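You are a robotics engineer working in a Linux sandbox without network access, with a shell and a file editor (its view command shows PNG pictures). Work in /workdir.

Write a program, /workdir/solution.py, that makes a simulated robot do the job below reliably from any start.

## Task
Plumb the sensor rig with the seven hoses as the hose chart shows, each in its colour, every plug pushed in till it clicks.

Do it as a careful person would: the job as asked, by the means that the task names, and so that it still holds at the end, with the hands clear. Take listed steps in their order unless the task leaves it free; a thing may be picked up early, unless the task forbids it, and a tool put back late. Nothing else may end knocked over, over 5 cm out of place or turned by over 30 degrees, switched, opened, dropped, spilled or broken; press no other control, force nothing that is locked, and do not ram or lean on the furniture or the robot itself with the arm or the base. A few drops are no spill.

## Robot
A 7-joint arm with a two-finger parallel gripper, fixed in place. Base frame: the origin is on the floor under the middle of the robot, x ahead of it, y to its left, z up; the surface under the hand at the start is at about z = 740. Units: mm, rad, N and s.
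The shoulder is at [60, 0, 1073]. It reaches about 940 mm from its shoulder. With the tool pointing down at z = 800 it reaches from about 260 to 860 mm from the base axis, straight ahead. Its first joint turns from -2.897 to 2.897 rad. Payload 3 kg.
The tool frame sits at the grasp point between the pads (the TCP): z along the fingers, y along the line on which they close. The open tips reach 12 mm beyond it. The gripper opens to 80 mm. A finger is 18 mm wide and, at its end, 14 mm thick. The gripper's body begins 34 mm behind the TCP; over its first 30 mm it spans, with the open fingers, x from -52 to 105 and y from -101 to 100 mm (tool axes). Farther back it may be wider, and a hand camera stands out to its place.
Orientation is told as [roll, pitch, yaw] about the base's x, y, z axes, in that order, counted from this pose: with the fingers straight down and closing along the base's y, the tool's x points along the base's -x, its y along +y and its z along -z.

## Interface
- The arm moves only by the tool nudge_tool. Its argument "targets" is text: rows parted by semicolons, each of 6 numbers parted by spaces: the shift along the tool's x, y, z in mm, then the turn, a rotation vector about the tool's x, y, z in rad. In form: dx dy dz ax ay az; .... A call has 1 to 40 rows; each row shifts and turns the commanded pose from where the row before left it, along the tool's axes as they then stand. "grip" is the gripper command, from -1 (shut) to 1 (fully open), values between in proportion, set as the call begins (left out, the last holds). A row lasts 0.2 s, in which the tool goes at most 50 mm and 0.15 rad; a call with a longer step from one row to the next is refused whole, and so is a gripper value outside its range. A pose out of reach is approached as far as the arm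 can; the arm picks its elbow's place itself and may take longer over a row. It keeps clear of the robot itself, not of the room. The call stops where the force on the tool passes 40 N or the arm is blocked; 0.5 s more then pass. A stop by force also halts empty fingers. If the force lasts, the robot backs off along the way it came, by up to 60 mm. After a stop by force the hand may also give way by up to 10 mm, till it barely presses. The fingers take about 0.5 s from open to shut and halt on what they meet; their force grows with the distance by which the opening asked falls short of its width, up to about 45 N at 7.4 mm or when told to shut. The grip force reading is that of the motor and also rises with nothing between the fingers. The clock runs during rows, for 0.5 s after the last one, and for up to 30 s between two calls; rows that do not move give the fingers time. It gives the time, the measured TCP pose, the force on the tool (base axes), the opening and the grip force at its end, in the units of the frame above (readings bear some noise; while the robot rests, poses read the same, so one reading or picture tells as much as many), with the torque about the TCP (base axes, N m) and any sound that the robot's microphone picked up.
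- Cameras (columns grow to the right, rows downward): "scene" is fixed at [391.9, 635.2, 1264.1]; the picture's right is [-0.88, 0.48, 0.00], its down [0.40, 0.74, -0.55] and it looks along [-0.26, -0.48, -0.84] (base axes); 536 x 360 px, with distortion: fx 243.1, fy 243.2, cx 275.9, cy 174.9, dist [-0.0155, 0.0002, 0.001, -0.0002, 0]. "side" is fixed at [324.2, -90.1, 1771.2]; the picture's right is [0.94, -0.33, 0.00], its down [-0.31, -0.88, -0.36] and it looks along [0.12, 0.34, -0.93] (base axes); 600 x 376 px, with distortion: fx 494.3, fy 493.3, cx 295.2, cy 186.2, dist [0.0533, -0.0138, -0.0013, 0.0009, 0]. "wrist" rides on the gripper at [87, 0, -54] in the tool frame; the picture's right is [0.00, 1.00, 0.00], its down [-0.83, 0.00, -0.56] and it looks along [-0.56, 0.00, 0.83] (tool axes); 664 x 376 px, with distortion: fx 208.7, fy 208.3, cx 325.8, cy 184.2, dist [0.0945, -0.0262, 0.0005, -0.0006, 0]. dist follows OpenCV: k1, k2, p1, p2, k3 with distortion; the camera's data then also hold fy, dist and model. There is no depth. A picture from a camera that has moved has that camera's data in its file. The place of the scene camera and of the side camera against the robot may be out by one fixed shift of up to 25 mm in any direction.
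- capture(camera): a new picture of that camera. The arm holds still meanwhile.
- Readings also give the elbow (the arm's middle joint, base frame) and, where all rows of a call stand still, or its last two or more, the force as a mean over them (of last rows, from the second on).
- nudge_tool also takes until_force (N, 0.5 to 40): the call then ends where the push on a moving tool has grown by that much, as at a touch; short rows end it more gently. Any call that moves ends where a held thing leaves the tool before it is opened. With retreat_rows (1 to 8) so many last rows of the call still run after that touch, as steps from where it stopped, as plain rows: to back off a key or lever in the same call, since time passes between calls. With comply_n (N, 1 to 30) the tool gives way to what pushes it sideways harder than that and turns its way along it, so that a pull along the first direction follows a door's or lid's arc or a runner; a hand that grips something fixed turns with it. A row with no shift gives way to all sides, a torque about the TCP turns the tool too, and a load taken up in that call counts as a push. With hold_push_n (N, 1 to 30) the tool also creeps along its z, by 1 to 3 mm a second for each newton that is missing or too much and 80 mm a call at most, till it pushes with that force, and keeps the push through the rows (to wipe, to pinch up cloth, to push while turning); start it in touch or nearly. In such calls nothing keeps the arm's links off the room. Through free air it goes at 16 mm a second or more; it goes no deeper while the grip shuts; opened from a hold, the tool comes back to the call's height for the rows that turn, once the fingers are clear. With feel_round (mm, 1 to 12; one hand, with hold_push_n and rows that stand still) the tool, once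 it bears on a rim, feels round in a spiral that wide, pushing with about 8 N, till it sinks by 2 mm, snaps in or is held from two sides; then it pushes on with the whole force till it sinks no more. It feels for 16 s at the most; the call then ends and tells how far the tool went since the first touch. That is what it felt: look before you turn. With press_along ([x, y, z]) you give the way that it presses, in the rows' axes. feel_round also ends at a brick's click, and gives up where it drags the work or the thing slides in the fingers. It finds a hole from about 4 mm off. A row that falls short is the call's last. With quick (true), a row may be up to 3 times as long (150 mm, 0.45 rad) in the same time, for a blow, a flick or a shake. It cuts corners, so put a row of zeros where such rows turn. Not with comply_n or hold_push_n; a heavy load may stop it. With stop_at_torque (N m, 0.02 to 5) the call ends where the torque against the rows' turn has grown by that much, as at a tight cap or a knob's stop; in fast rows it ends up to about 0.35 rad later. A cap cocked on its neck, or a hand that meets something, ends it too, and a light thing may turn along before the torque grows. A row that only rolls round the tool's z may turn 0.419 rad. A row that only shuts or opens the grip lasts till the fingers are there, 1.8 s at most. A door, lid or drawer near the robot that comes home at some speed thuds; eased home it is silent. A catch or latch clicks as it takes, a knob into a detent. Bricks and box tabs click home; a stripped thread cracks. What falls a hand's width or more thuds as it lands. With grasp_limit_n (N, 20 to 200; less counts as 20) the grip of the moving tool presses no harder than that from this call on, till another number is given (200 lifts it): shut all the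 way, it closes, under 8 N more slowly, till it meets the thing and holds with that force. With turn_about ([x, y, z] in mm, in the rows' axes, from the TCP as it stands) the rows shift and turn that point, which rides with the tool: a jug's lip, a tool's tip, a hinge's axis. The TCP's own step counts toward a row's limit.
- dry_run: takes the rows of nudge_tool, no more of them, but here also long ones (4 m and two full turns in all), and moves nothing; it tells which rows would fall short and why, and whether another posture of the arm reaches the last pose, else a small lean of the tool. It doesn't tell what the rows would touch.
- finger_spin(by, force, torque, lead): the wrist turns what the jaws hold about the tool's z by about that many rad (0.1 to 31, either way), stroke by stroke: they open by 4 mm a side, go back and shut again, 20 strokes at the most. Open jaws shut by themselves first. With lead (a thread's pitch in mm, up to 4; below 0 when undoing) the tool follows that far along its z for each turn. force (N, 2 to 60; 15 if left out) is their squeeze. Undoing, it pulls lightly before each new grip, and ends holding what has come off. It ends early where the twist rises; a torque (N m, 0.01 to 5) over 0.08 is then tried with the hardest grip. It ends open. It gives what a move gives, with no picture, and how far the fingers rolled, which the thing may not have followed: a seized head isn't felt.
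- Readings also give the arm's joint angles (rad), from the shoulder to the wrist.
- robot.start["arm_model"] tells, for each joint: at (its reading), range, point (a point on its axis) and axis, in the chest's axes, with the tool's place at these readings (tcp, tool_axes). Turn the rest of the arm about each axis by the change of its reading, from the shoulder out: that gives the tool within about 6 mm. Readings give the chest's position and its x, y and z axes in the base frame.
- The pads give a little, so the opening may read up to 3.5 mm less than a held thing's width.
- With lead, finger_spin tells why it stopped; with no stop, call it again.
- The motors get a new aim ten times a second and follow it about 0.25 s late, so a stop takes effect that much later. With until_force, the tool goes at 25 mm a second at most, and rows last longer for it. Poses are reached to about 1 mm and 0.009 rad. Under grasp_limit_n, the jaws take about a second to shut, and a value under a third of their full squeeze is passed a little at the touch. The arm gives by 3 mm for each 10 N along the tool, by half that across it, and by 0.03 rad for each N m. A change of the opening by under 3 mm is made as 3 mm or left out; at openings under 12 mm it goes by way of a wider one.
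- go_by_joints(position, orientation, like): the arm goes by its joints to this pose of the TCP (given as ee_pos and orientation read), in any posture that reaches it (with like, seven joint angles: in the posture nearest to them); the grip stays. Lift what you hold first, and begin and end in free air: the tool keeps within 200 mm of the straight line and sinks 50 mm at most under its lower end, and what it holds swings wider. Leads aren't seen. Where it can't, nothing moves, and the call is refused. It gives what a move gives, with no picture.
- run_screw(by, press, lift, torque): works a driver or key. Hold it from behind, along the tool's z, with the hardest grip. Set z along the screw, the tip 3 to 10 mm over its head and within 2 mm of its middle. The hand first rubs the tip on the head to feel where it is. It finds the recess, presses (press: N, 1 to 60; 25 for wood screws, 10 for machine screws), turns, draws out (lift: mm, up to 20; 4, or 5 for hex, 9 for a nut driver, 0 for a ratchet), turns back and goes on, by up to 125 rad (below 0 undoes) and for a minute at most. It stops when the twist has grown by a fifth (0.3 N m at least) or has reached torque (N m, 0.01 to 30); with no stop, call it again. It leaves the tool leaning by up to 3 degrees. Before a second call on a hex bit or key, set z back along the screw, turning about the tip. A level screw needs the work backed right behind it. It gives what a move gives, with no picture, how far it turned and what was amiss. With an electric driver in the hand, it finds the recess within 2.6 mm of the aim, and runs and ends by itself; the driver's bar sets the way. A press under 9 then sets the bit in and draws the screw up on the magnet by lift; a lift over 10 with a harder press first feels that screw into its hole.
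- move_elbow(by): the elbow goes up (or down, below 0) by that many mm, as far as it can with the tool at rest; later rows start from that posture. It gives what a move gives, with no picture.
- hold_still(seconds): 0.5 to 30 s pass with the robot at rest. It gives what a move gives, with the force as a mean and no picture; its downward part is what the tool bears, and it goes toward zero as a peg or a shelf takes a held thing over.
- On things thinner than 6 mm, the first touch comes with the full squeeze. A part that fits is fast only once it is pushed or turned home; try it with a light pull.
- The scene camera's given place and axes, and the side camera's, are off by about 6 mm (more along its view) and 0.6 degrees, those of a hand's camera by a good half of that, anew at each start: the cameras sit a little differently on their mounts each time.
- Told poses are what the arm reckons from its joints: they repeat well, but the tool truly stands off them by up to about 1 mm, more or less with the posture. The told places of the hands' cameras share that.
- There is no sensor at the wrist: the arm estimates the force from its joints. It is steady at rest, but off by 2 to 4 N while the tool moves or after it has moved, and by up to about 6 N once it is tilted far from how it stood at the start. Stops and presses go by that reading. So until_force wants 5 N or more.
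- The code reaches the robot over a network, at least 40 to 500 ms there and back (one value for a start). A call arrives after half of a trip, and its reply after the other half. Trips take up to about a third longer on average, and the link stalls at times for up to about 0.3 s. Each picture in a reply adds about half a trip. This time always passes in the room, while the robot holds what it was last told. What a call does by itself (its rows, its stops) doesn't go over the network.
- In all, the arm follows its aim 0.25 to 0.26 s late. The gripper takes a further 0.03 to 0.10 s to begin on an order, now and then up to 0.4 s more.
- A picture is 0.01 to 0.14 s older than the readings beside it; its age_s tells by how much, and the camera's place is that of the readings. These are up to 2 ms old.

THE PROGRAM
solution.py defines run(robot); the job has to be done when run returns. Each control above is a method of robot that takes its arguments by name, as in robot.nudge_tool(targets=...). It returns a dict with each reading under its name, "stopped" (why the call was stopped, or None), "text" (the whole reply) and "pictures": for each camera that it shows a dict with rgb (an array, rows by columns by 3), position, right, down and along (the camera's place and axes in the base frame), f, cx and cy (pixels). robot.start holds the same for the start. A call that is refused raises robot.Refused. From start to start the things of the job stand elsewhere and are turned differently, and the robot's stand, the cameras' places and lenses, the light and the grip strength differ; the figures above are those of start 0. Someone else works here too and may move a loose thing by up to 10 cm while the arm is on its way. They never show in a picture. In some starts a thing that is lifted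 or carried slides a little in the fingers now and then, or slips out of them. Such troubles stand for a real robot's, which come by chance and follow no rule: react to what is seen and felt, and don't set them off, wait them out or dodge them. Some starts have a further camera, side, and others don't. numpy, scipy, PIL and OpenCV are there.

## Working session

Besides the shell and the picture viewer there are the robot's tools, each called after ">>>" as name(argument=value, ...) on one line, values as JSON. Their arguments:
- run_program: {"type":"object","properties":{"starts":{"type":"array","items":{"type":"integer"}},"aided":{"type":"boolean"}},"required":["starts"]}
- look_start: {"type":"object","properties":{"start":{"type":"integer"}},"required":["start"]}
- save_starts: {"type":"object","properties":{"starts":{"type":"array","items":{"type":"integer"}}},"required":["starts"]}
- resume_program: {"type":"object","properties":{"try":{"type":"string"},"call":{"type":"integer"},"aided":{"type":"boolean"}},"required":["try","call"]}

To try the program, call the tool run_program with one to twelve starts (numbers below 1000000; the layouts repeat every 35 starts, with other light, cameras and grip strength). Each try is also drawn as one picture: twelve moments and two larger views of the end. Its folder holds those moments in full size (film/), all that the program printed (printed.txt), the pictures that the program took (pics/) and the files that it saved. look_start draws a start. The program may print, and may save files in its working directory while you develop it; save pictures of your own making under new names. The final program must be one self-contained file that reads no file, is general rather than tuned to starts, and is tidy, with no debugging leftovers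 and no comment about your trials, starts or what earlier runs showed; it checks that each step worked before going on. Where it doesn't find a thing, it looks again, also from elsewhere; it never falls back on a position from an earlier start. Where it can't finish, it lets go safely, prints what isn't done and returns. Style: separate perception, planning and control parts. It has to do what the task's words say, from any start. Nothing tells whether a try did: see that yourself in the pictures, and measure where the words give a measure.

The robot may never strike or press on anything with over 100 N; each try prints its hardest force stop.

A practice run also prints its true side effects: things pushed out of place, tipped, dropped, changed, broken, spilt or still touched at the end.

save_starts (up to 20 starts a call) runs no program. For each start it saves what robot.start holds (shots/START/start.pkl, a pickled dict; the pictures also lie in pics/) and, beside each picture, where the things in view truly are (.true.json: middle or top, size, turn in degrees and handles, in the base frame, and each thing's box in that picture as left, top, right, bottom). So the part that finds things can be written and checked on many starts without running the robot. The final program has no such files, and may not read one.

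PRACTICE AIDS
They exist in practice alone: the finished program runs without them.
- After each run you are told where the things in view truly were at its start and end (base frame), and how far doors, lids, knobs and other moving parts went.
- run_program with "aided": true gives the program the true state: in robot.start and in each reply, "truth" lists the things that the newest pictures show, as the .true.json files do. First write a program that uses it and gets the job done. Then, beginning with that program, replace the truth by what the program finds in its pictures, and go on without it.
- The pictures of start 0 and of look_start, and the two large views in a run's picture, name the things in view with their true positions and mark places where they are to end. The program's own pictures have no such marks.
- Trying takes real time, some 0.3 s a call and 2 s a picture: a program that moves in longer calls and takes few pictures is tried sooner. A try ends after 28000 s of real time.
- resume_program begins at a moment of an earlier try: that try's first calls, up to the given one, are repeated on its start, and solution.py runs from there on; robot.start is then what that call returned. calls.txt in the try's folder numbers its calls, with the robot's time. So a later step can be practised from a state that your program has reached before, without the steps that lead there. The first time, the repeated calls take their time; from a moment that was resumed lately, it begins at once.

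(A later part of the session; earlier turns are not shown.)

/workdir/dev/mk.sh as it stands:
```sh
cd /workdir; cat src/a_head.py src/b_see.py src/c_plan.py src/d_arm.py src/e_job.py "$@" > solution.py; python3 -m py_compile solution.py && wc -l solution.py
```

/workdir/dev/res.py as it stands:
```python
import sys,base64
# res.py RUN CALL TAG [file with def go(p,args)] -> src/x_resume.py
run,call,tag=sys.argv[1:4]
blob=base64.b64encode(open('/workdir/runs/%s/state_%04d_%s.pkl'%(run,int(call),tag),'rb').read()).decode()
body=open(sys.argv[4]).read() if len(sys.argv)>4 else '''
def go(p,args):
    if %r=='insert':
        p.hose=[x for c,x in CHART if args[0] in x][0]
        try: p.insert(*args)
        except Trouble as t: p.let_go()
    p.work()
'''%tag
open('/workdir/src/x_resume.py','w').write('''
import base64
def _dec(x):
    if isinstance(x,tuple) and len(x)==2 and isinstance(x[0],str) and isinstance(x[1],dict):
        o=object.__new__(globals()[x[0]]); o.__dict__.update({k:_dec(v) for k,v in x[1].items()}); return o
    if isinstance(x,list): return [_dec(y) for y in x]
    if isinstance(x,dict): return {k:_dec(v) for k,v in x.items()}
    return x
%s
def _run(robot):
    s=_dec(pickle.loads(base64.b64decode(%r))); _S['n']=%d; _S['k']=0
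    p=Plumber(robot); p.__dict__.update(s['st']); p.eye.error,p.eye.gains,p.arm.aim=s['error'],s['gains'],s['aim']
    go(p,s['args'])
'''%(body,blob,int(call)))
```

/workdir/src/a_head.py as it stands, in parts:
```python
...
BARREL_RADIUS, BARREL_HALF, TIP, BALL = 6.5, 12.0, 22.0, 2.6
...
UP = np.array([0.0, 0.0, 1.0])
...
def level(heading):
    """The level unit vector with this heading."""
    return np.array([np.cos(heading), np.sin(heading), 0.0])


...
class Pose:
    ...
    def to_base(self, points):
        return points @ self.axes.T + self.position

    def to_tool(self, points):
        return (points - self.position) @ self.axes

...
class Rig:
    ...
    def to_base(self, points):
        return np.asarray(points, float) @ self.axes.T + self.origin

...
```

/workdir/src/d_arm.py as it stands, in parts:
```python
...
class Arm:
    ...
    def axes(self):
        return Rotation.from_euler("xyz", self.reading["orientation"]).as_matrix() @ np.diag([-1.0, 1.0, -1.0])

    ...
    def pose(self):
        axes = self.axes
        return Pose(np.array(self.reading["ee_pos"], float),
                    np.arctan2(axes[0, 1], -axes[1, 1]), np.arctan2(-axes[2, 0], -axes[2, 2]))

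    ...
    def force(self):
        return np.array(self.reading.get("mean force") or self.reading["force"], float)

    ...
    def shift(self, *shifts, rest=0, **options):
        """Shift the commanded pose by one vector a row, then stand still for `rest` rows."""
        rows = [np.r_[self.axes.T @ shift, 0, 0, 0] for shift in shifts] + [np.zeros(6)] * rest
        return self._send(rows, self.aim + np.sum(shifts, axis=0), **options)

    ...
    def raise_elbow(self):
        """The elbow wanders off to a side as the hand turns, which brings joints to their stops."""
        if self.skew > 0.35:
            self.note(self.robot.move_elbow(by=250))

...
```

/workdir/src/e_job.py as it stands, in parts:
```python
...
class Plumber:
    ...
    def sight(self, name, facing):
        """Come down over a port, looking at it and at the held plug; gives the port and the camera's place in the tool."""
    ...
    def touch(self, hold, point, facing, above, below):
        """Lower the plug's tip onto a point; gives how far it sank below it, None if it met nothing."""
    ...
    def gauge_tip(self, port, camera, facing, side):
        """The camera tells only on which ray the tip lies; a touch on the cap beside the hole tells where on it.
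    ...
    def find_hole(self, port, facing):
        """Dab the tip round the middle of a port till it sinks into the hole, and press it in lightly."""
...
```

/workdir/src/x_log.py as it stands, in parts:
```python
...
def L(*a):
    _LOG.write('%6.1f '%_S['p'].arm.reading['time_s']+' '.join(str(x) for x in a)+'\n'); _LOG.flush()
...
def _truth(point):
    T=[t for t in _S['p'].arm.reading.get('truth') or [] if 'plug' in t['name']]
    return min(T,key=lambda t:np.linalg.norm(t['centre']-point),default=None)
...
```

View /workdir/runs/019_start2/film.png

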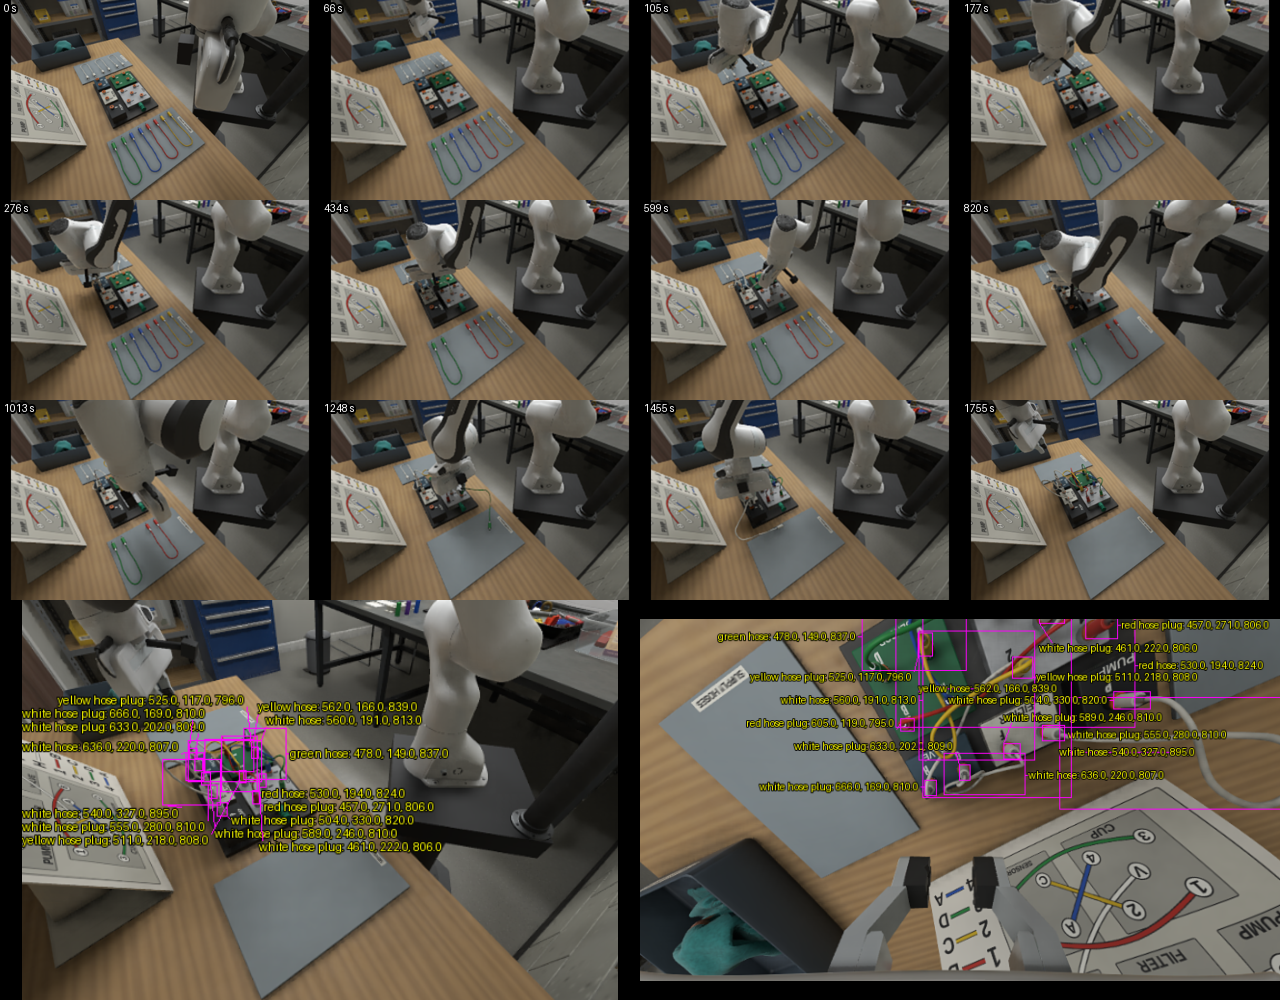

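```bash
cd /workdir; sed -n 286,322p src/e_job.py; python3 /tmp/t7.py | head -70
```

```text
            self.arm.shift(UP * 9, UP * 9)
        raise Trouble("the plug's tip was not felt")

    def find_hole(self, port, facing):
        """Dab the tip round the middle of a port till it sinks into the hole, and press it in lightly."""
        rim = 0.0
        for ahead, left in HOLE_SEARCH:
            point = port + ahead * level(facing[0]) + left * level(facing[0] + np.pi / 2)
            depth = self.touch(self.holding, point, facing, 2.5, 5)
            if depth is None or depth < -2:
                return False
            if depth - rim > 1.15:
                self.arm.shift(UP * -np.clip(2.2 - depth + rim, 0.2, 1.0))
                return True
            rim = min(rim, 0.7 * depth)
        return False

    def swing(self, way):
        """With the tip in the hole and a light grip, shift the hand so that the plug turns between the pads."""
        arm = self.arm
        arm.shift(rest=1, grip=-1, grasp_limit_n=20)
        arm.shift(*[way / 12 - UP * 0.1] * 12, until_force=14)
        arm.shift(rest=1, grip=-1, grasp_limit_n=200)

    def push(self, port, heading, lowest):
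        """Push the plug down, rocking it a little and easing any force across it; tells if it clicked."""
        arm, leaning = self.arm, np.zeros(3)
        arm.shift(*[UP * -1.25] * 4)
        for turn, angle in enumerate((0, 1, 2, 2.5, 3, 3, 3.5, 3.5, 3.5, 0)):
            if arm.clicked or arm.pose.position[2] < lowest:
                break
            across = (arm.force - arm.force.clip(-2, 2)) * [1, 1, 0]
            down = np.clip(0.3 * (23 + 0.7 * turn - arm.force[2]), 0, 3)
            wanted = deg(angle) * level(heading + turn * np.pi / 2)
            if not arm.rock(wanted - leaning, port, (0.1 * across).clip(-0.6, 0.6) - UP * down):
                break
            leaning = wanted
1 G T20 s-0.2 L40 [-2.8  9.7] | true [-2.4 11.4] L47 ball [2.6 0.8] | after [-6.1 12.7] t4 ball [ 2.9 -1.6] dx 9.2 F [-4.2  5.9]
1 H T20 s0.4 L43 [-2.6 10.3] | true [-2.  11.9] L47 ball [0.6 1.4] | after [-4.3 12.8] t0 ball [ 0.  -0.4] dx 9.2 F [-3.1  5.6]
1 C T20 s-1.6 L45 [-4.2  9. ] | true [-3.2 11. ] L46 ball [0.3 0.7] | after [-5.  10.8] t5 ball [-1.4 -1.5] dx 7.2 F [-6.7  6.8]
1 1 T20 s-1.2 L45 [-3.9  9.3] | true [-2.3 11.4] L45 ball [0.  0.9] | after [-7.  11.4] t2 ball [ 1. -2.] dx 7.1 F [-0.3  8. ]
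1 P T15 s0.8 L43 [-2.3 10.6] | true [-1.  11.7] L45 ball [-0.8 -0.1] | after [-6.4 12.9] t3 ball [ 0.5 -3.3] dx 10.0 F [-2.2  7.7]
10 G T30 s-0.2 L30 [-1.8  9.6] | true [-0.9 11.3] L32 ball [0.7 1.1] | after [-4.1 13. ] t2 ball [ 0.2 -1.5] dx 9.3 F [-2.8  3. ]
10 H T20 s-1.6 L43 [-4.1  8.9] | true [-3.6 11.1] L47 ball [-0.6  1. ] | after [-6.6 11.7] t3 ball [ 0.2 -1.1] dx 9.1 F [-4.6  5.1]
10 C T20 s-1.3 L44 [-3.9  9.1] | true [-1.7 11. ] L42 ball [0.5 1.2] | after [-4.9 11.4] t8 ball [-1.6  0.9] dx 6.1 F [-7.6  9.1]
10 1 T20 s-1.7 L47 [-4.4  9.1] | true [-2.4 10.6] L44 ball [0.2 1.3] | after [-5.1 11.6] t7 ball [-0.7  1.3] dx 6.1 F [-5.1  8.4]
10 P T20 s-1.7 L43 [-4.2  8.8] | true [-2.9 10.7] L41 ball [0.1 1. ] | after [-5.4 11.7] t6 ball [-1.2 -0.6] dx 7.2 F [-5.9  3.1]
19 G T20 s-1.1 L49 [-4.   9.7] | true [-2.6 11.8] L48 ball [0.2 0.7] | after [-5.4 12.4] t3 ball [-0.3  0.6] dx 6.1 F [-3.1  6.5]
19 H T25 s-0.1 L46 [-3.2 10.6] | true [-2.4 12.7] L44 ball [0.1 1.2] | after [-3.4 13.3] t8 ball [-2.4  0.8] dx 5.1 F [-3.9  5.5]
19 C T20 s-3.0 L49 [-5.3  8.3] | true [-3.6  9.9] L44 ball [-0.6  1.3] | after [-4.4 10.7] t15 ball [-4.1  1.2] dx 4.0 F [-7.3 10.9]
19 1 T20 s-2.2 L49 [-4.8  8.9] | true [-3.  10.4] L46 ball [-2.4  1.3] | after [-4.2 11.5] t5 ball [-2.9  0.3] dx 7.0 F [-7.   7.9]
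19 B T20 s-1.1 L46 [-3.9  9.5] | true [-2.3  8.9] L54 ball [-0.5  0.6] | after [-2.8 10.2] t2 ball [-4.3 -1.5] dx 5.7 F [-7.8  4.6]
19 E T30 s-4.6 L45 [-6.5  7.5] | true [-3.4  7.1] L46 ball [-2.9  0.8] | after [-3.   7.4] t7 ball [-5.5  0.5] dx 3.1 F [-9.6  3.9]
2 F T20 s-2.0 L47 [-4.6  8.8] | true [-4.2  9.1] L45 ball [-0.7  1.1] | after [-5.9  9.7] t7 ball [-2.6  0.1] dx 6.1 F [-7.3  3.8]
2 V T20 s-2.4 L47 [-4.9  8.5] | true [-4.7  8.8] L45 ball [-0.3  1. ] | after [-6.4 10. ] t6 ball [-1.6 -0.4] dx 6.1 F [-6.   2.7]
2 2 T20 s-3.4 L52 [-5.7  8.1] | true [-5.2  9.7] L44 ball [-0.1  0.7] | after [-5.5  9.1] t18 ball [-5.9 -0. ] dx 1.1 F [-1.4  2.4]
2 1 T20 s-1.7 L44 [-4.2  8.9] | true [-4.5  9. ] L46 ball [-0.6  1.1] | after [-6.3 10. ] t2 ball [-1.6 -1.1] dx 7.8 F [-4.4  4.9]
2 P T35 s0.7 L29 [-1.  10.1] | true [-0.   9.8] L29 ball [-0.1  0.5] | after [-2.3 12.7] t4 ball [-2.1 -0.3] dx 6.7 F [-5.  7.]
22 G T25 s-0.5 L39 [-3.   9.8] | true [-1.  10.3] L40 ball [-0.5  0.8] | after [-4.  12.4] t3 ball [-1. -0.] dx 7.1 F [-4.3  5.3]
22 H T30 s0.3 L37 [-2.3 10.3] | true [-0.2 11.5] L34 ball [0.5 1.2] | after [-1.5 13.6] t9 ball [-0.8  2.3] dx 7.1 F [-6.8  6.5]
22 C T20 s-2.4 L45 [-4.8  8.5] | true [-2.8  9.8] L47 ball [-0.2  1.2] | after [-4.8 11.1] t3 ball [-0.2 -0.4] dx 7.6 F [-6.4  7.1]
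22 1 T20 s-2.0 L46 [-4.6  8.8] | true [-3.3 10.4] L46 ball [-2.2  1.1] | after [-5.3 11.8] t2 ball [-2.2 -0.3] dx 7.6 F [-3.   7.1]
22 E T20 s-1.1 L45 [-3.8  9.3] | true [-2.8 11.5] L44 ball [-0.8 -0.2] | after [-5.  11.7] t3 ball [-2.3 -1.2] dx 7.2 F [-2.8  6.3]
26 F T20 s0.1 L45 [-3.  10.2] | true [-2.1 11.4] L46 ball [0.1 0. ] | after [-4.7 12.6] t1 ball [-0.4 -1.3] dx 8.1 F [-4.7  5.5]
26 V T20 s0.4 L43 [-2.6 10.2] | true [-1.6 11.3] L46 ball [-0.9  1.2] | after [-4.7 13.2] t1 ball [-1.6 -1.1] dx 8.0 F [-4.   3.9]
26 2 T25 s-5.1 L48 [-6.9  6.9] | true [-4.9  8.7] L42 ball [-2.2  1. ] | after [-5.3  9. ] t18 ball [-5.7  1.2] dx 2.2 F [-9.4  8.4]
26 B T20 s-1.0 L51 [-4.2  9.9] | true [-2.4 11.8] L48 ball [-1.5  1.2] | after [-4.1 12.1] t10 ball [-4.1 -0.6] dx 4.2 F [-6.1  5.2]
26 E T20 s-1.1 L48 [-4.1  9.6] | true [-2.3 11.3] L47 ball [-1.4  0.3] | after [-4.7 12.1] t4 ball [-2.  -0.6] dx 6.3 F [-4.2  5.6]
29 G T35 s0.4 L34 [-2.1 10.3] | true [ 0.4 11.4] L31 ball [-1.4  1.2] | after [-1.3 13.7] t9 ball [-3.2  0.4] dx 5.0 F [-4.9  3.8]
29 H T25 s0.3 L41 [-2.6 10.4] | true [-0.6 11.7] L40 ball [-0.8  1.2] | after [-2.9 13.2] t6 ball [-2.2  0.4] dx 6.7 F [-5.   3.7]
29 C T20 s-0.7 L44 [-3.5  9.6] | true [-2.6 11.2] L46 ball [0.6 1.3] | after [-5.1 12.2] t5 ball [-1.9 -1.1] dx 6.0 F [-6.2  5.5]
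29 1 T20 s-1.0 L47 [-3.9  9.6] | true [-2.7 11.3] L46 ball [-1.5  1.2] | after [-5.6 12.6] t3 ball [-1.4 -0.7] dx 7.1 F [-4.4  8.2]
29 B T20 s-1.8 L49 [-4.5  9.2] | true [-1.9  9.9] L55 ball [-1.3  1.4] | after [-4.2 10.7] t1 ball [-2.3 -0.2] dx 5.4 F [-4.3  6.3]
3 F T20 s0.4 L51 [-3.2 11.1] | true [-4.4 14.1] L44 ball [-0.3  1.2] | after [-6.  15.3] t7 ball [-0.5  0.1] dx 7.0 F [-3.4  7.3]
3 V T35 s0.5 L34 [-2.  10.3] | true [2.4 7.8] L47 ball [-1.   0.4] | after [1.5 9.1] t5 ball [-4.1 -0.8] dx 5.0 F [-7.6  2.9]
3 2 T20 s-0.8 L46 [-3.7  9.7] | true [-1.7 11.6] L43 ball [-0.7  0.8] | after [-4.4 12.3] t6 ball [-1.5  1.4] dx 7.0 F [-5.2 12.8]
3 B T20 s-4.2 L47 [-6.1  7.3] | true [-4.5  8.9] L47 ball [-0.9  0.2] | after [-6.4  9.4] t6 ball [-2.6 -0.7] dx 5.0 F [-4.1  6. ]
3 E T20 s-4.2 L44 [-6.   7.2] | true [-5.1  8.7] L46 ball [0.7 1.3] | after [-5.7  9.6] t9 ball [-2.6 -0.2] dx 5.9 F [-5.9  7.9]
32 F T20 s0.2 L45 [-2.9 10.3] | true [-2.4 11.8] L47 ball [-0.9  1.4] | after [-4.5 12.9] t2 ball [-1.9 -0.8] dx 7.8 F [-3.1  6.5]
32 H T20 s0.7 L44 [-2.5 10.5] | true [-1.1 11.5] L46 ball [-0.4  1.4] | after [-4.4 12.8] t3 ball [-2.2 -0.3] dx 7.0 F [-5.9  6.2]
32 C T20 s-3.0 L48 [-5.3  8.2] | true [-3.9  9.4] L45 ball [-2.1  1. ] | after [-5.1 10.7] t8 ball [-3.1  0.1] dx 6.2 F [-5.9  5.9]
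32 2 T20 s-8.1 L53 [-8.7  4.4] | true [-6.3  5.8] L49 ball [-0.8  1. ] | after [-6.2  5.3] t18 ball [-5.4  0.8] dx 1.3 F [-11.    6.7]
32 2 T25 s-0.4 L44 [-3.3 10.2] | true [-1.2 11.5] L40 ball [-0.3  1.4] | after [-3.2 12.6] t9 ball [-2.4  1.8] dx 5.0 F [-6.5 10.1]
4 F T20 s-0.6 L49 [-3.8 10.1] | true [-4.5 13.3] L46 ball [0.3 0.6] | after [-6.3 14.3] t5 ball [0.1 0.2] dx 7.0 F [-3.9  5. ]
4 V T25 s-0.3 L38 [-2.7  9.8] | true [-2.  11.5] L41 ball [0.4 0.6] | after [-5.1 13. ] t2 ball [-1.2 -1.2] dx 7.0 F [-6.7  7.4]
4 2 T20 s-0.8 L44 [-3.6  9.5] | true [-1.3 10.3] L45 ball [0.3 1. ] | after [-3.7 12.3] t9 ball [-3.6  0.6] dx 4.4 F [1.2 1.6]
4 B T20 s-2.4 L48 [-4.9  8.6] | true [-3.3 10.2] L45 ball [0.2 1.1] | after [-4.8 10.6] t9 ball [-1.7  1.1] dx 5.8 F [-8.4 11.5]
4 E T20 s-3.2 L43 [-5.3  7.8] | true [-4.4  9. ] L44 ball [0.8 1.1] | after [-6.   9.6] t8 ball [-1.   0.6] dx 7.1 F [-10.   10.6]
6 G T20 s-1.2 L44 [-3.8  9.2] | true [-3.6 10.5] L45 ball [-0.3  1.1] | after [-5.4 12.1] t6 ball [-2.2 -0.6] dx 7.0 F [-6.2  4.1]
6 H T20 s-0.9 L42 [-3.5  9.3] | true [-3.9 10.7] L49 ball [0.8 1.3] | after [-6.3 12.1] t2 ball [-0.  -1.2] dx 8.6 F [-4.9  2.6]
6 C T20 s-0.5 L43 [-3.3  9.6] | true [-3.5 11.3] L48 ball [0.7 1.4] | after [-6.4 12.3] t0 ball [-0.1 -1.4] dx 7.8 F [-6.2  3.6]
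6 1 T20 s-1.5 L46 [-4.2  9.2] | true [-2. 10.] L44 ball [0.4 1.1] | after [-4.8 11.5] t6 ball [-0.3  1.4] dx 6.4 F [-6.6  9.6]
6 P T25 s-2.0 L42 [-4.4  8.9] | true [-2.2 10. ] L40 ball [-0.5  1.3] | after [-3.7 11.7] t9 ball [-2.2  0.2] dx 5.7 F [-4.5  3.8]
7 G T20 s-2.1 L41 [-4.2  8.5] | true [-3.6 10.1] L46 ball [0.8 0. ] | after [-6.6 11.2] t1 ball [-0.9 -1.1] dx 7.2 F [-3.1  4.1]
7 H T10 s-2.8 L45 [-5.1  8.2] | true [-3.7 10.9] L44 ball [0.5 1.1] | after [-6.4 11.1] t10 ball [-1.3  0.6] dx 9.0 F [-4.7 12.8]
```

```bash
cd /workdir; python3 dev/sm.py 019_start2; python3 dev/sm.py 019_start10
```

```text
019_start2
83 [17 -298 15] h94 >G h124 t30 #52 |s0.8/0.37 k16 g-0.2 L37 t25 f1.4 ~t2 OK3
161 [76 -359 15] h273 >F h124 t20 #92 |s-2.0/0.40 k22 g-0.3 L47 t26 f1.5 ~t7 OK7
237 [-73 -302 15] h94 >H h64 t20 #137 |s-0.7/0.24 p0.41 k28 g-0.5 L48 t26 f2.4 ~t5 OK4
315 [-62 -335 15] h244 >V h124 t20 #176 |s-2.4/0.42 k34 g-0.3 L47 t26 f1.6 ~t6 OK6
388 [92 180 15] h271 >A h74 t20 #221 |s-2.3/0.67 p0.46 k40 g-1.5 L53 f0.3 1.0 0.0 0.9 0.8 0.6 0.6 0.9 0.8 |s-0.2/0.66 p0.34 k42 g0.7 L49 f0.3 0.4 -0.5 1.0 ~ NO11
   518 #292 Pose([27 -116 70] h73 t20) F [10.3, -3.1, 9.6] 11.9 ~ NO11
   540 #307 Pose([27 -119 67] h73 t20) F [7.4, 0.6, 11.1] 11.9 ~ OK1
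577 [-44 -321 15] h284 >4 h124 t20 #333 |s-1.6/0.66 k48 g-0.0 L45 f1.4 ~ OK6
650 [-90 181 15] h271 >C h94 t20 #379 |s-2.5/0.63 p0.44 k54 g-0.7 L49 t26 f2.6 ~t9 OK11
741 [-57 -299 15] h216 >2 h54 t20 #425 |s-3.4/0.48 k60 g-1.2 L52 t26 f1.9 ~t18 NO11 t19 ~t20 NO11 t33 ~t32 NO11 t36
   840 insert TROUBLE the plug did not click into port 2 Pose([30 -39 91] h52 t20)
   840 plan_set_down Plug([-51 -318 15] h264 r0 s0.00)
   867 set_down None
890 [-50 -319 15] h228 >2 h54 t20 #511 |s-4.6/0.54 k66 g-2.1 L58 t19 |s0.3/0.62 k68 g0.1 L58 t19 f2.4 ~t11 NO11 t4 ~t5 NO11 t3 ~t2 OK9
   1008 unfold None
1028 [-18 181 15] h271 >1 h274 t20 #601 |s-1.7/0.57 k74 g0.2 L44 t25 f1.4 ~t2 OK6
1110 [-52 240 15] h90 >B h264 t20 #644 |s0.6/0.65 k80 g0.1 L44 t26 f- |s-0.3/0.66 k82 g-0.8 L48 t23 f1.5 ~t4 OK9
1204 [127 180 15] h271 >3 h284 t20 #703 |s-1.5/0.56 k88 g0.2 L44 f1.1 1.0 0.2 0.6 1.1 0.2 0.1 0.3 0.1 |s-0.4/0.54 k90 g-0.1 L44 f1.2 ~ OK3
1327 [-52 227 15] h60 >D h274 t20 #778 |s-2.6/0.64 k96 g0.1 L44 f2.5 ~ OK5
1402 [106 -294 15] h94 >P h254 t35 #823 |s0.5/0.27 k102 g-0.8 L39 t25 f0.0 0.1 0.1 0.2 -0.1 0.1 0.2 - |s0.0/0.22 k104 g0.4 L35 t26 f-0.3 -0.2 -0.1 -0.3 -0.3 0.3 0.1 0.0 -0.1 |s-0.5/0.23 k106 g-0.1 L36 t27 f-0.3 -0.4 -0.4 -0.4 -0.3 -0.2 -0.2 - |s0.7/0.22 k108 g0.7 L29 t27 f0.3 -0.2 1.0 -0.1 0.2 2.1 ~t4 OK5
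1656 [40 159 24] h194 r1
   1656 plan_set_down Plug([35 211 15] h114 r0 s0.00)
   1681 set_down None
1699 [37 203 15] h152 >E h224 t20 #1007 |s-4.2/0.39 k120 g-0.3 L42 t25 f1.5 ~t3 OK4
   1755 inspect lost set() pic 123
019_start10
86 [8 -281 14] h85 >G h128 t30 #51 |s-0.2/0.33 k16 g0.7 L30 t28 f1.5 ~t2 OK4
167 [59 -353 14] h261 >F h128 t25 #92 |s0.3/0.38 k22 g0.5 L37 t26 f1.1 1.0 -0.5 1.3 ~t2 OK5
256 [-82 -272 14] h84 >H h348 t20 #146 |s-1.6/0.36 k28 g0.4 L43 t29 f0.4 -0.1 1.0 0.7 1.7 ~t3 NO11 t7
   345 #185 Pose([119 -188 79] h347 t19) F [2.6, -1.2, 13.0] 11.7 ~t3 OK6
391 [18 -261 14] h282 >V h118 t35 #214 |s-1.3/0.27 k34 g-1.8 L46 t12 |s0.4/0.34 k36 g0.2 L44 t12 f-0.1 0.0 0.6 0.1 0.0 1.3 ~t1 OK3
   480 unfold None
502 [53 209 14] h277 >A h78 t20 #281 |s-1.4/0.59 k42 g-0.3 L47 f1.6 ~ OK3
587 [-64 -322 14] h217 >4 h128 t20 #320 |s0.4/0.56 k48 g0.2 L44 f1.1 2.3 ~ OK4
661 [-90 190 14] h278 >C h98 t20 #365 |s-1.3/0.57 p0.46 k54 g0.2 L44 t28 f2.2 ~t8 OK7
   739 unfold None
757 [-66 -292 14] h211 >2 h58 t20 #410 |s-0.7/0.27 k60 g-0.5 L47 t25 f2.0 ~t7 OK7
   822 unfold None
842 [-19 199 14] h277 >1 h278 t20 #460 |s-1.7/0.53 p0.00 k66 g-0.3 L47 t25 f1.1 0.0 0.9 0.2 1.3 ~t7 OK6
944 [-58 237 14] h94 >B h268 t20 #515 |s-1.2/0.64 k72 g-0.6 L48 t26 f1.2 ~t10 NO11 t25
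   1001 #543 Pose([28 -178 67] h268 t20) F [1.8, 5.9, 12.6] 11.7 ~t19 NO11 t19
   1024 #558 Pose([27 -177 63] h267 t20) F [3.0, -2.5, 13.5] 11.7 ~t3 OK1
1061 [124 218 14] h277 >3 h278 t20 #585 |s-1.0/0.52 k78 g-0.1 L45 f1.3 ~ OK3
   1124 unfold None
1144 [-59 239 14] h64 >D h268 t20 #626 |s-3.8/0.61 k84 g0.1 L45 f1.3 ~ OK5
1220 [98 -288 14] h86 >P h228 t20 #671 |s-1.7/0.28 k90 g0.4 L43 t26 f1.6 ~t6 OK7
1312 [57 178 14] h163 >E h248 t30 #715 |s-3.6/0.27 p0.47 k96 g-3.4 L48 t3 |s1.5/0.30 p0.53 k98 g0.1 L47 t3 f-0.2 0.0 1.5 ~t9 NO11 t9
   1384 #757 Pose([105 -32 80] h248 t30) F [0.5, 1.8, 13.8] 12.1 ~t5 OK1
   1408 inspect lost set() pic 101
```

```bash
cd /workdir; cat > /tmp/go1.py <<'E'
def go(p,args):
    name,ins=args; arm=p.arm; facing=(ins.home.heading,ins.home.tilt)
    arm.raise_elbow()
    port,camera=p.sight(name,facing); p.gauge_tip(port,camera,facing,1); p.find_hole(port,facing)
    arm.shift(rest=1,grip=-1,grasp_limit_n=20)
    down=(arm.axes.T@-UP).tolist(); B=_S['B']
    def st():
        t=_truth(arm.pose.position); c=np.array(t['centre'])
        print('tcp',((arm.pose.position-port)@B)[[0,2]],'c',((c-port)@B)[[0,2]],'hand',arm.pose.to_tool(c)[[0,2]],'t',t['tilt'],'F',arm.force@B,arm.reading.get('heard') or '',(arm.reading['stopped'] or '')[:40],'%.1f'%arm.reading['time_s'])
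    st()
    for i in range(17):
        arm.shift(level(facing[0])*1.0,rest=3,hold_push_n=7,press_along=down); st()
        if abs(arm.force@level(facing[0]))>16: break
E
python3 dev/res.py 019_start10 365 insert /tmp/go1.py; sh dev/mk.sh src/x_log.py src/x_resume.py
```

```text
1516 solution.py
```

>>> resume_program(try="019_start10", call=365, aided=true)

```text
start 10: the program ran to its end; ended at 754 s after 42 calls; force stops 0; side effects: rig hose yellow4 a is still touched; picture: runs/020_start10/film.png
truly, at the start (base frame, mm): red hose middle [505.0, 155.0, 751.0]; red hose plug middle [501.0, 61.0, 754.0], turned 9.0 degrees; red hose plug middle [538.0, 67.0, 754.0], turned -170.0 degrees; white hose middle [648.0, -513.0, 751.0]; white hose plug middle [633.0, -420.0, 754.0], turned 178.0 degrees; white hose plug middle [671.0, -422.0, 754.0], turned -3.0 degrees; white hose middle [558.0, -509.0, 751.0]; white hose plug middle [544.0, -416.0, 754.0], turned 178.0 degrees; white hose plug middle [582.0, -418.0, 754.0], turned -3.0 degrees; white hose middle [468.0, -504.0, 751.0]; white hose plug middle [454.0, -411.0, 754.0], turned 178.0 degrees; white hose plug middle [492.0, -413.0, 754.0], turned -3.0 degrees; yellow hose middle [433.0, 142.0, 751.0]; yellow hose plug middle [430.0, 49.0, 754.0], turned -169.0 degrees; yellow hose plug middle [467.0, 55.0, 754.0], turned -169.0 degrees; green hose middle [647.0, 177.0, 751.0]
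truly, at the end (base frame, mm): red hose middle [505.0, 155.0, 751.0]; red hose plug middle [501.0, 61.0, 755.0], turned 8.0 degrees; white hose middle [648.0, -513.0, 751.0]; white hose plug middle [633.0, -420.0, 755.0], turned 179.0 degrees; white hose plug middle [671.0, -422.0, 755.0], turned -5.0 degrees; white hose middle [675.0, -268.0, 847.0]; white hose plug middle [637.0, -270.0, 810.0], turned 141.0 degrees; white hose plug middle [636.0, -208.0, 810.0], turned 71.0 degrees; white hose middle [599.0, -215.0, 846.0]; white hose plug middle [639.0, -317.0, 810.0], turned -5.0 degrees; white hose plug middle [526.0, -137.0, 806.0], turned 88.0 degrees; yellow hose middle [535.0, -338.0, 820.0]; yellow hose plug middle [500.0, -254.0, 801.0], turned -93.0 degrees; yellow hose plug middle [466.0, -431.0, 758.0], turned 73.0 degrees; green hose middle [647.0, 177.0, 751.0]; green hose plug middle [643.0, 84.0, 755.0], turned -168.0 degrees
tcp [-1.2 25.7] c [-7.2 17. ] hand [-2.6 10.2] t 21 F [-3.4  1.7  1. ]   726.8
tcp [-1.1 25.7] c [-7.2 17. ] hand [-2.6 10.2] t 21 F [-3.8  3.1  6.5]   728.4
tcp [-1.  25.7] c [-7.2 17. ] hand [-2.7 10.3] t 21 F [-6.   2.7  7.3]   730.0
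tcp [-0.3 25.9] c [-7.2 17. ] hand [-3.3 10.7] t 20 F [-7.7  2.6  7.5]   731.6
tcp [ 0.6 26. ] c [-6.2 17. ] hand [-3.2 10.8] t 18 F [-7.4  4.1  7.9]   733.2
tcp [ 1.6 25.9] c [-5.2 17. ] hand [-3.2 10.7] t 16 F [-7.4  2.8  7.2]   734.8
tcp [ 3.2 26. ] c [-4. 17.] hand [-3.6 10.9] t 13 F [-7.1  2.1  7. ]   736.4
tcp [ 3.8 26. ] c [-4. 17.] hand [-4.2 11.2] t 11 F [-6.7  2.   6.7]   738.0
tcp [ 4.2 26. ] c [-3. 17.] hand [-3.7 11. ] t 10 F [-6.7  1.9  6.6]   739.6
tcp [ 5.7 25.6] c [-2.1 17. ] hand [-4.3 10.8] t 7 F [-5.9  2.5  7.6]   741.2
tcp [ 6.4 25.5] c [-2.1 17. ] hand [-4.9 10.9] t 5 F [-5.5  1.9  6.5]   742.8
tcp [ 8.  25.4] c [-1.1 17. ] hand [-5.6 11. ] t 3 F [-4.5  2.   6.6]   744.4
tcp [ 9.6 25.1] c [-0.1 17. ] hand [-6.3 11. ] t 1 F [-3.7  3.   6.4]   746.0
tcp [10.6 25. ] c [ 1.1 16. ] hand [-5.8 11.8] t 3 F [-4.1  3.   6.5]   747.5
tcp [11.1 24.9] c [ 1.1 16. ] hand [-6.3 11.8] t 4 F [-3.9  3.   6.4]   749.1
tcp [11.8 24.6] c [ 2.1 16. ] hand [-6.1 11.5] t 5 F [-4.7  3.1  6.9]   750.7
tcp [12.1 24.5] c [ 2.1 16. ] hand [-6.4 11.5] t 6 F [-5.3  3.1  7. ]   752.3
tcp [13.1 24.2] c [ 3. 16.] hand [-6.6 11.2] t 8 F [-6.1  2.4  6.9]   753.9
seated 4AFGHV
```

```bash
cd /workdir; cat > /tmp/go1.py <<'E'
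def go(p,args):
    name,ins=args; arm=p.arm; facing=(ins.home.heading,ins.home.tilt)
    arm.raise_elbow()
    port,camera=p.sight(name,facing); p.gauge_tip(port,camera,facing,1); p.find_hole(port,facing)
    B=_S['B']; a=level(facing[0])
    def st(tag=''):
        t=_truth(arm.pose.position); c=np.array(t['centre'])
        T=np.array(arm.reading['torque'])*1000-np.cross(port-arm.pose.position,arm.force)
        print(tag,'tcp',((arm.pose.position-port)@B)[[0,2]],'hand',arm.pose.to_tool(c)[[0,2]],'t',t['tilt'],'F',(arm.force@B).round(),'M %.0f'%(T@B)[1],arm.reading.get('heard') or '',(arm.reading['stopped'] or '')[:40])
    for way in (4.0,2.5,2.5):
        arm.shift(rest=1,grip=-1,grasp_limit_n=20)
        arm.shift(*[a*way/4]*4); st('sw')
        arm.shift(-a*0.8,rest=2,grip=-1,grasp_limit_n=200); st('grip')
        z=arm.aim[2]
        for i in range(5):
            arm.shift(*[-UP*min(2.5,0.3*(28-arm.force[2]))/2]*2,rest=2); st()
            if arm.clicked: return
        arm.shift(*[UP*(z-arm.aim[2])/3]*3,rest=2); st('up')
E
python3 dev/res.py 019_start10 365 insert /tmp/go1.py; sh dev/mk.sh src/x_log.py src/x_resume.py
```

```text
1521 solution.py
```

>>> resume_program(try="019_start10", call=365, aided=true)

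```text
start 10: the program ran to its end; ended at 750 s after 39 calls; force stops 0; side effects: rig hose yellow4 a is still touched; rig hose blue6 is still touched; picture: runs/021_start10/film.png
truly, at the start (base frame, mm): red hose middle [505.0, 155.0, 751.0]; red hose plug middle [501.0, 61.0, 754.0], turned 9.0 degrees; red hose plug middle [538.0, 67.0, 754.0], turned -170.0 degrees; white hose middle [648.0, -513.0, 751.0]; white hose plug middle [633.0, -420.0, 754.0], turned 178.0 degrees; white hose plug middle [671.0, -422.0, 754.0], turned -3.0 degrees; white hose middle [558.0, -509.0, 751.0]; white hose plug middle [544.0, -416.0, 754.0], turned 178.0 degrees; white hose plug middle [582.0, -418.0, 754.0], turned -3.0 degrees; white hose middle [468.0, -504.0, 751.0]; white hose plug middle [454.0, -411.0, 754.0], turned 178.0 degrees; white hose plug middle [492.0, -413.0, 754.0], turned -3.0 degrees; yellow hose middle [433.0, 142.0, 751.0]; yellow hose plug middle [430.0, 49.0, 754.0], turned -169.0 degrees; yellow hose plug middle [467.0, 55.0, 754.0], turned -169.0 degrees; green hose middle [647.0, 177.0, 751.0]
truly, at the end (base frame, mm): red hose middle [505.0, 155.0, 751.0]; red hose plug middle [501.0, 61.0, 755.0], turned 8.0 degrees; red hose plug middle [538.0, 67.0, 755.0], turned -170.0 degrees; white hose middle [648.0, -513.0, 751.0]; white hose plug middle [633.0, -420.0, 755.0], turned -76.0 degrees; white hose plug middle [671.0, -422.0, 755.0], turned -4.0 degrees; white hose middle [675.0, -268.0, 847.0]; white hose plug middle [637.0, -270.0, 810.0], turned 141.0 degrees; white hose plug middle [636.0, -208.0, 810.0], turned 71.0 degrees; white hose middle [599.0, -215.0, 846.0]; white hose plug middle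 [639.0, -317.0, 810.0], turned -5.0 degrees; white hose plug middle [526.0, -137.0, 806.0], turned 88.0 degrees; yellow hose middle [544.0, -344.0, 798.0]; yellow hose plug middle [501.0, -261.0, 801.0], turned -90.0 degrees; yellow hose plug middle [471.0, -433.0, 755.0], turned 117.0 degrees; green hose middle [647.0, 177.0, 751.0]
sw tcp [ 1.4 27.4] hand [-2.6 11. ] t 23 F [-7.  2.  5.] M -232  
grip tcp [ 1.3 27.4] hand [-2.5 10.9] t 24 F [-7.  2.  5.] M -208  
 tcp [ 1.3 27.4] hand [-2.5 10.9] t 24 F [-6.  4. 10.] M -224  
 tcp [-0.  26.1] hand [-2.3 10.6] t 25 F [-6.  4. 15.] M -137  
 tcp [-0.5 25.7] hand [-2.5 11.3] t 27 F [-7.  5. 20.] M -96  
 tcp [-1.6 24.7] hand [-2.8 10.3] t 30 F [-11.   5.  23.] M -131  
 tcp [-1.3 21.7] hand [-3.9  8.7] t 26 F [-10.   3.  20.] M 21  
up tcp [ 0.9 24. ] hand [-3.9  8.9] t 19 F [-6. -2. -1.] M -60  
sw tcp [ 3.3 25.3] hand [-5.1  9.7] t 13 F [-6.  0.  2.] M -62  
grip tcp [ 3.1 25.3] hand [-4.9  9.6] t 13 F [-4. -1.  0.] M -39  
 tcp [ 3.1 24.3] hand [-5.   9.6] t 13 F [-2.  0.  7.] M -41  
 tcp [ 3.2 24.1] hand [-5.1  9.4] t 13 F [-2.  1. 11.] M -34  
 tcp [ 3.4 23.7] hand [-4.5  8.8] t 13 F [-1.  3. 17.] M 24  
 tcp [ 3.5 23.7] hand [-4.6  8.8] t 13 F [-0.  5. 25.] M 49  
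 tcp [ 3.4 23.6] hand [-5.5  9.1] t 14 F [-0.  6. 27.] M 60  
up tcp [ 3.4 23.6] hand [-4.6  8.7] t 14 F [-3. -2. -2.] M 22  
sw tcp [ 4.8 24.3] hand [-4.7  9.5] t 10 F [-5. -1.  0.] M 75  
grip tcp [ 4.9 24.4] hand [-4.8  9.6] t 10 F [-3. -0.  0.] M 47  
 tcp [ 4.9 24.4] hand [-4.7  9.6] t 10 F [-2.  1.  6.] M 36  
 tcp [ 5.  24.1] hand [-4.9  9.4] t 10 F [-2.  3. 11.] M 29  
 tcp [ 4.8 24. ] hand [-4.8  9.3] t 10 F [ 1.  5. 19.] M 72  
 tcp [ 4.8 23. ] hand [-4.8  9.3] t 10 F [-0.  6. 23.] M 83  
 tcp [ 4.6 22.8] hand [-5.6  9.4] t 11 F [-0.  7. 27.] M 120  
up tcp [ 4.6 22.8] hand [-5.6  9.3] t 11 F [-3. -1. -2.] M 89  
seated 4AFGHV
```

```bash
cd /workdir; cat > /tmp/go1.py <<'E'
def go(p,args):
    name,ins=args; arm=p.arm; facing=(ins.home.heading,ins.home.tilt)
    arm.raise_elbow()
    port,camera=p.sight(name,facing); p.gauge_tip(port,camera,facing,1)
    B=_S['B']; a=level(facing[0]); l=level(facing[0]+np.pi/2)
    def st(tag=''):
        t=_truth(arm.pose.position); c=np.array(t['centre'])
        print(tag,'ball',((arm.pose.to_base(p.holding.ball)-port-UP*BALL)@B),'hand',arm.pose.to_tool(c)[[0,2]],'t',t['tilt'],'F',(arm.force@B).round(),'%.0f'%arm.reading['time_s'])
    for dx,dy in ((0,0),(2.5,0),(-2.5,0),(0,2.5),(0,-2.5),(2.5,2.5),(-2.5,-2.5),(1.3,0)):
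        d=p.touch(p.holding,port+dx*a+dy*l,facing,3,5); st('%s,%s dab'%(dx,dy))
        arm.shift(rest=3,hold_push_n=9,feel_round=4,press_along=(arm.axes.T@-UP).tolist()); st('   felt'); 
        tx=arm.reading['text']; print('     ',(arm.reading['stopped'] or '')[:150], [k+':'+str(v)[:170] for k,v in arm.reading.items() if 'fe' in k or 'round' in k])
        arm.aim=arm.pose.position; arm.shift(UP*3,UP*3,UP*3); arm.aim=arm.pose.position
    print(tx[:900])
E
python3 dev/res.py 019_start10 365 insert /tmp/go1.py; sh dev/mk.sh src/x_log.py src/x_resume.py
```

```text
1517 solution.py
```

>>> resume_program(try="019_start10", call=365, aided=true)

```text
start 10: the program ran to its end; ended at 835 s after 48 calls; force stops 0; side effects: rig hose yellow4 a is still touched; rig hose blue6 is still touched; picture: runs/022_start10/film.png
truly, at the start (base frame, mm): red hose middle [505.0, 155.0, 751.0]; red hose plug middle [501.0, 61.0, 754.0], turned 9.0 degrees; red hose plug middle [538.0, 67.0, 754.0], turned -170.0 degrees; white hose middle [648.0, -513.0, 751.0]; white hose plug middle [633.0, -420.0, 754.0], turned 178.0 degrees; white hose plug middle [671.0, -422.0, 754.0], turned -3.0 degrees; white hose middle [558.0, -509.0, 751.0]; white hose plug middle [544.0, -416.0, 754.0], turned 178.0 degrees; white hose plug middle [582.0, -418.0, 754.0], turned -3.0 degrees; white hose middle [468.0, -504.0, 751.0]; white hose plug middle [454.0, -411.0, 754.0], turned 178.0 degrees; white hose plug middle [492.0, -413.0, 754.0], turned -3.0 degrees; yellow hose middle [433.0, 142.0, 751.0]; yellow hose plug middle [430.0, 49.0, 754.0], turned -169.0 degrees; yellow hose plug middle [467.0, 55.0, 754.0], turned -169.0 degrees; green hose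 middle [647.0, 177.0, 751.0]
truly, at the end (base frame, mm): red hose middle [505.0, 155.0, 751.0]; red hose plug middle [501.0, 61.0, 755.0], turned 8.0 degrees; red hose plug middle [538.0, 67.0, 755.0], turned -170.0 degrees; white hose middle [648.0, -513.0, 751.0]; white hose plug middle [633.0, -420.0, 755.0], turned -104.0 degrees; white hose plug middle [671.0, -422.0, 755.0], turned -4.0 degrees; white hose middle [676.0, -268.0, 847.0]; white hose plug middle [637.0, -270.0, 810.0], turned 142.0 degrees; white hose plug middle [636.0, -208.0, 810.0], turned 71.0 degrees; white hose middle [599.0, -215.0, 846.0]; white hose plug middle [639.0, -318.0, 810.0], turned -6.0 degrees; white hose plug middle [526.0, -137.0, 806.0], turned 89.0 degrees; yellow hose middle [545.0, -356.0, 778.0]; yellow hose plug middle [500.0, -259.0, 804.0], turned -98.0 degrees; yellow hose plug middle [465.0, -437.0, 755.0], turned 115.0 degrees; green hose middle [647.0, 177.0, 751.0]
d [-2.5 10.7] t 30 F [-2.  1.  1.] 721
   felt ball [ 7.3  0.4 -5.4] hand [-1.7  9. ] t 37 F [-1.  1.  8.] 731
      stopped in row 3: it sank and bears again, or is held from two sides; the commanded pose is now the measured one []
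-2.5,0 dab ball [-2.6 -0.6 -3.7] hand [-1.9  9.9] t 37 F [-3. -0.  4.] 737
   felt ball [-4.4  0.2 -6.4] hand [-2.3  9.3] t 38 F [-2. -0.  8.] 743
      stopped in row 3: it sank and bears again, or is held from two sides; the commanded pose is now the measured one []
0,2.5 dab ball [-0.1  2.4 -3.4] hand [-2.   9.1] t 38 F [-1.  0.  1.] 750
   felt ball [ 12.9   6.  -11.6] hand [-2.   8.8] t 47 F [-0.  1.  7.] 763
      stopped in row 3: it sank and bears again, or is held from two sides; the commanded pose is now the measured one []
0,-2.5 dab ball [ 0.1 -3.1 -5.1] hand [-1.3  8.1] t 46 F [-1.  1. -0.] 770
   felt ball [ 13.2  -8.9 -15. ] hand [-1.3  8.2] t 48 F [ 1. -0.  7.] 783
      stopped in row 3: it sank and bears again, or is held from two sides; the commanded pose is now the measured one []
2.5,2.5 dab ball [ 1.7  2.3 -4.5] hand [-1.3  7.7] t 47 F [-2. -0. -1.] 789
   felt ball [ 15.5   4.3 -14.7] hand [-1.4  7.5] t 49 F [0. 2. 6.] 800
      stopped in row 3: it sank and bears again, or is held from two sides; the commanded pose is now the measured one []
-2.5,-2.5 dab ball [-2.8 -2.4 -4.7] hand [-1.7  7.6] t 49 F [-0.  2. -0.] 807
   felt ball [ 12.1  -6.7 -14.3] hand [-2.2  7.2] t 52 F [0. 1. 7.] 821
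      stopped in row 3: it sank and bears again, or is held from two sides; the commanded pose is now the measured one []
1.3,0 dab ball [ 0.5 -0.4 -4.9] hand [-1.5  7.4] t 51 F [-1. -1.  1.] 828
   felt ball [  3.5   0.3 -10. ] hand [-1.2  7.1] t 52 F [1. 1. 8.] 833
      stopped in row 3: it sank and bears again, or is held from two sides; the commanded pose is now the measured one []
time_s: 833.3
ee_pos: [499.8, -255.5, 802.3]
orientation: [0.002, -0.334, -1.389]
force: [1.0, -0.7, 0.6]
mean force: [-0.67, 0.44, 7.6]
torque: [0.02, -0.06, 0.01]
grip_width: 11.7
gripper_force: 45.7
joint angles: [0.183, 0.489, -0.623, 2.471, -0.065, 0.087, 1.096]
elbow: [273.0, -10.0, 1320.0]
joints allow a turn about the tool's z of: [1.92, -5.585]
the tool went since the first touch: [-0.7, 2.1, -1.8]
chest position: [-0.1, 0.1, 1073.0]
chest axes: [[1.0, 0.0, 0.0001], [0.0, 1.0, 0.0], [-0.0001, 0.0, 1.0]]
stopped in row 3: it sank and bears again, or is held from two sides; the commanded pose is now the measured one
seated 4AFGHV
```

```bash
cd /workdir; cat > /tmp/go1.py <<'E'
def go(p,args):
    name,ins=args; arm=p.arm; facing=(ins.home.heading,ins.home.tilt)
    arm.raise_elbow()
    port,camera=p.sight(name,facing); p.gauge_tip(port,camera,facing,1)
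    B=_S['B']; a=level(facing[0]); l=level(facing[0]+np.pi/2)
    out=[]
    for dx,dy in [(x,0) for x in range(-6,7)]+[(0.5,y) for y in range(-5,6)]:
        d=p.touch(p.holding,port+dx*a+dy*l,facing,3,6)
        t=_truth(arm.pose.position)
        b=(arm.pose.to_base(p.holding.ball)-port-UP*BALL)@B; F=arm.force@B
        out.append('%s,%s: %.1f %.1f %.1f t%d F%.0f,%.0f,%.0f'%(dx,dy,*b,t['tilt'],*F))
        arm.shift(UP*2,UP*2)
    L('\n'.join(out))
E
python3 dev/res.py 019_start10 365 insert /tmp/go1.py; sh dev/mk.sh src/x_log.py src/x_resume.py
```

```text
1516 solution.py
```

>>> resume_program(try="019_start10", call=365, aided=true)

```text
start 10: the program ran to its end; ended at 842 s after 104 calls; force stops 0; side effects: rig hose yellow4 a is still touched; rig hose blue6 is still touched; picture: runs/023_start10/film.png
truly, at the start (base frame, mm): red hose middle [505.0, 155.0, 751.0]; red hose plug middle [501.0, 61.0, 754.0], turned 9.0 degrees; red hose plug middle [538.0, 67.0, 754.0], turned -170.0 degrees; white hose middle [648.0, -513.0, 751.0]; white hose plug middle [633.0, -420.0, 754.0], turned 178.0 degrees; white hose plug middle [671.0, -422.0, 754.0], turned -3.0 degrees; white hose middle [558.0, -509.0, 751.0]; white hose plug middle [544.0, -416.0, 754.0], turned 178.0 degrees; white hose plug middle [582.0, -418.0, 754.0], turned -3.0 degrees; white hose middle [468.0, -504.0, 751.0]; white hose plug middle [454.0, -411.0, 754.0], turned 178.0 degrees; white hose plug middle [492.0, -413.0, 754.0], turned -3.0 degrees; yellow hose middle [433.0, 142.0, 751.0]; yellow hose plug middle [430.0, 49.0, 754.0], turned -169.0 degrees; yellow hose plug middle [467.0, 55.0, 754.0], turned -169.0 degrees; green hose middle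 [647.0, 177.0, 751.0]
truly, at the end (base frame, mm): red hose middle [505.0, 155.0, 751.0]; red hose plug middle [501.0, 61.0, 755.0], turned 8.0 degrees; red hose plug middle [538.0, 67.0, 755.0], turned -170.0 degrees; white hose middle [648.0, -513.0, 751.0]; white hose plug middle [633.0, -420.0, 755.0], turned -153.0 degrees; white hose plug middle [671.0, -422.0, 755.0], turned -3.0 degrees; white hose middle [676.0, -268.0, 847.0]; white hose plug middle [637.0, -270.0, 810.0], turned 142.0 degrees; white hose plug middle [636.0, -208.0, 810.0], turned 71.0 degrees; white hose middle [599.0, -215.0, 846.0]; white hose plug middle [639.0, -318.0, 810.0], turned -7.0 degrees; white hose plug middle [526.0, -137.0, 806.0], turned 89.0 degrees; yellow hose middle [546.0, -351.0, 788.0]; yellow hose plug middle [496.0, -265.0, 805.0], turned -90.0 degrees; yellow hose plug middle [471.0, -434.0, 755.0], turned 119.0 degrees; green hose middle [647.0, 177.0, 751.0]
seated 4AFGHV
```

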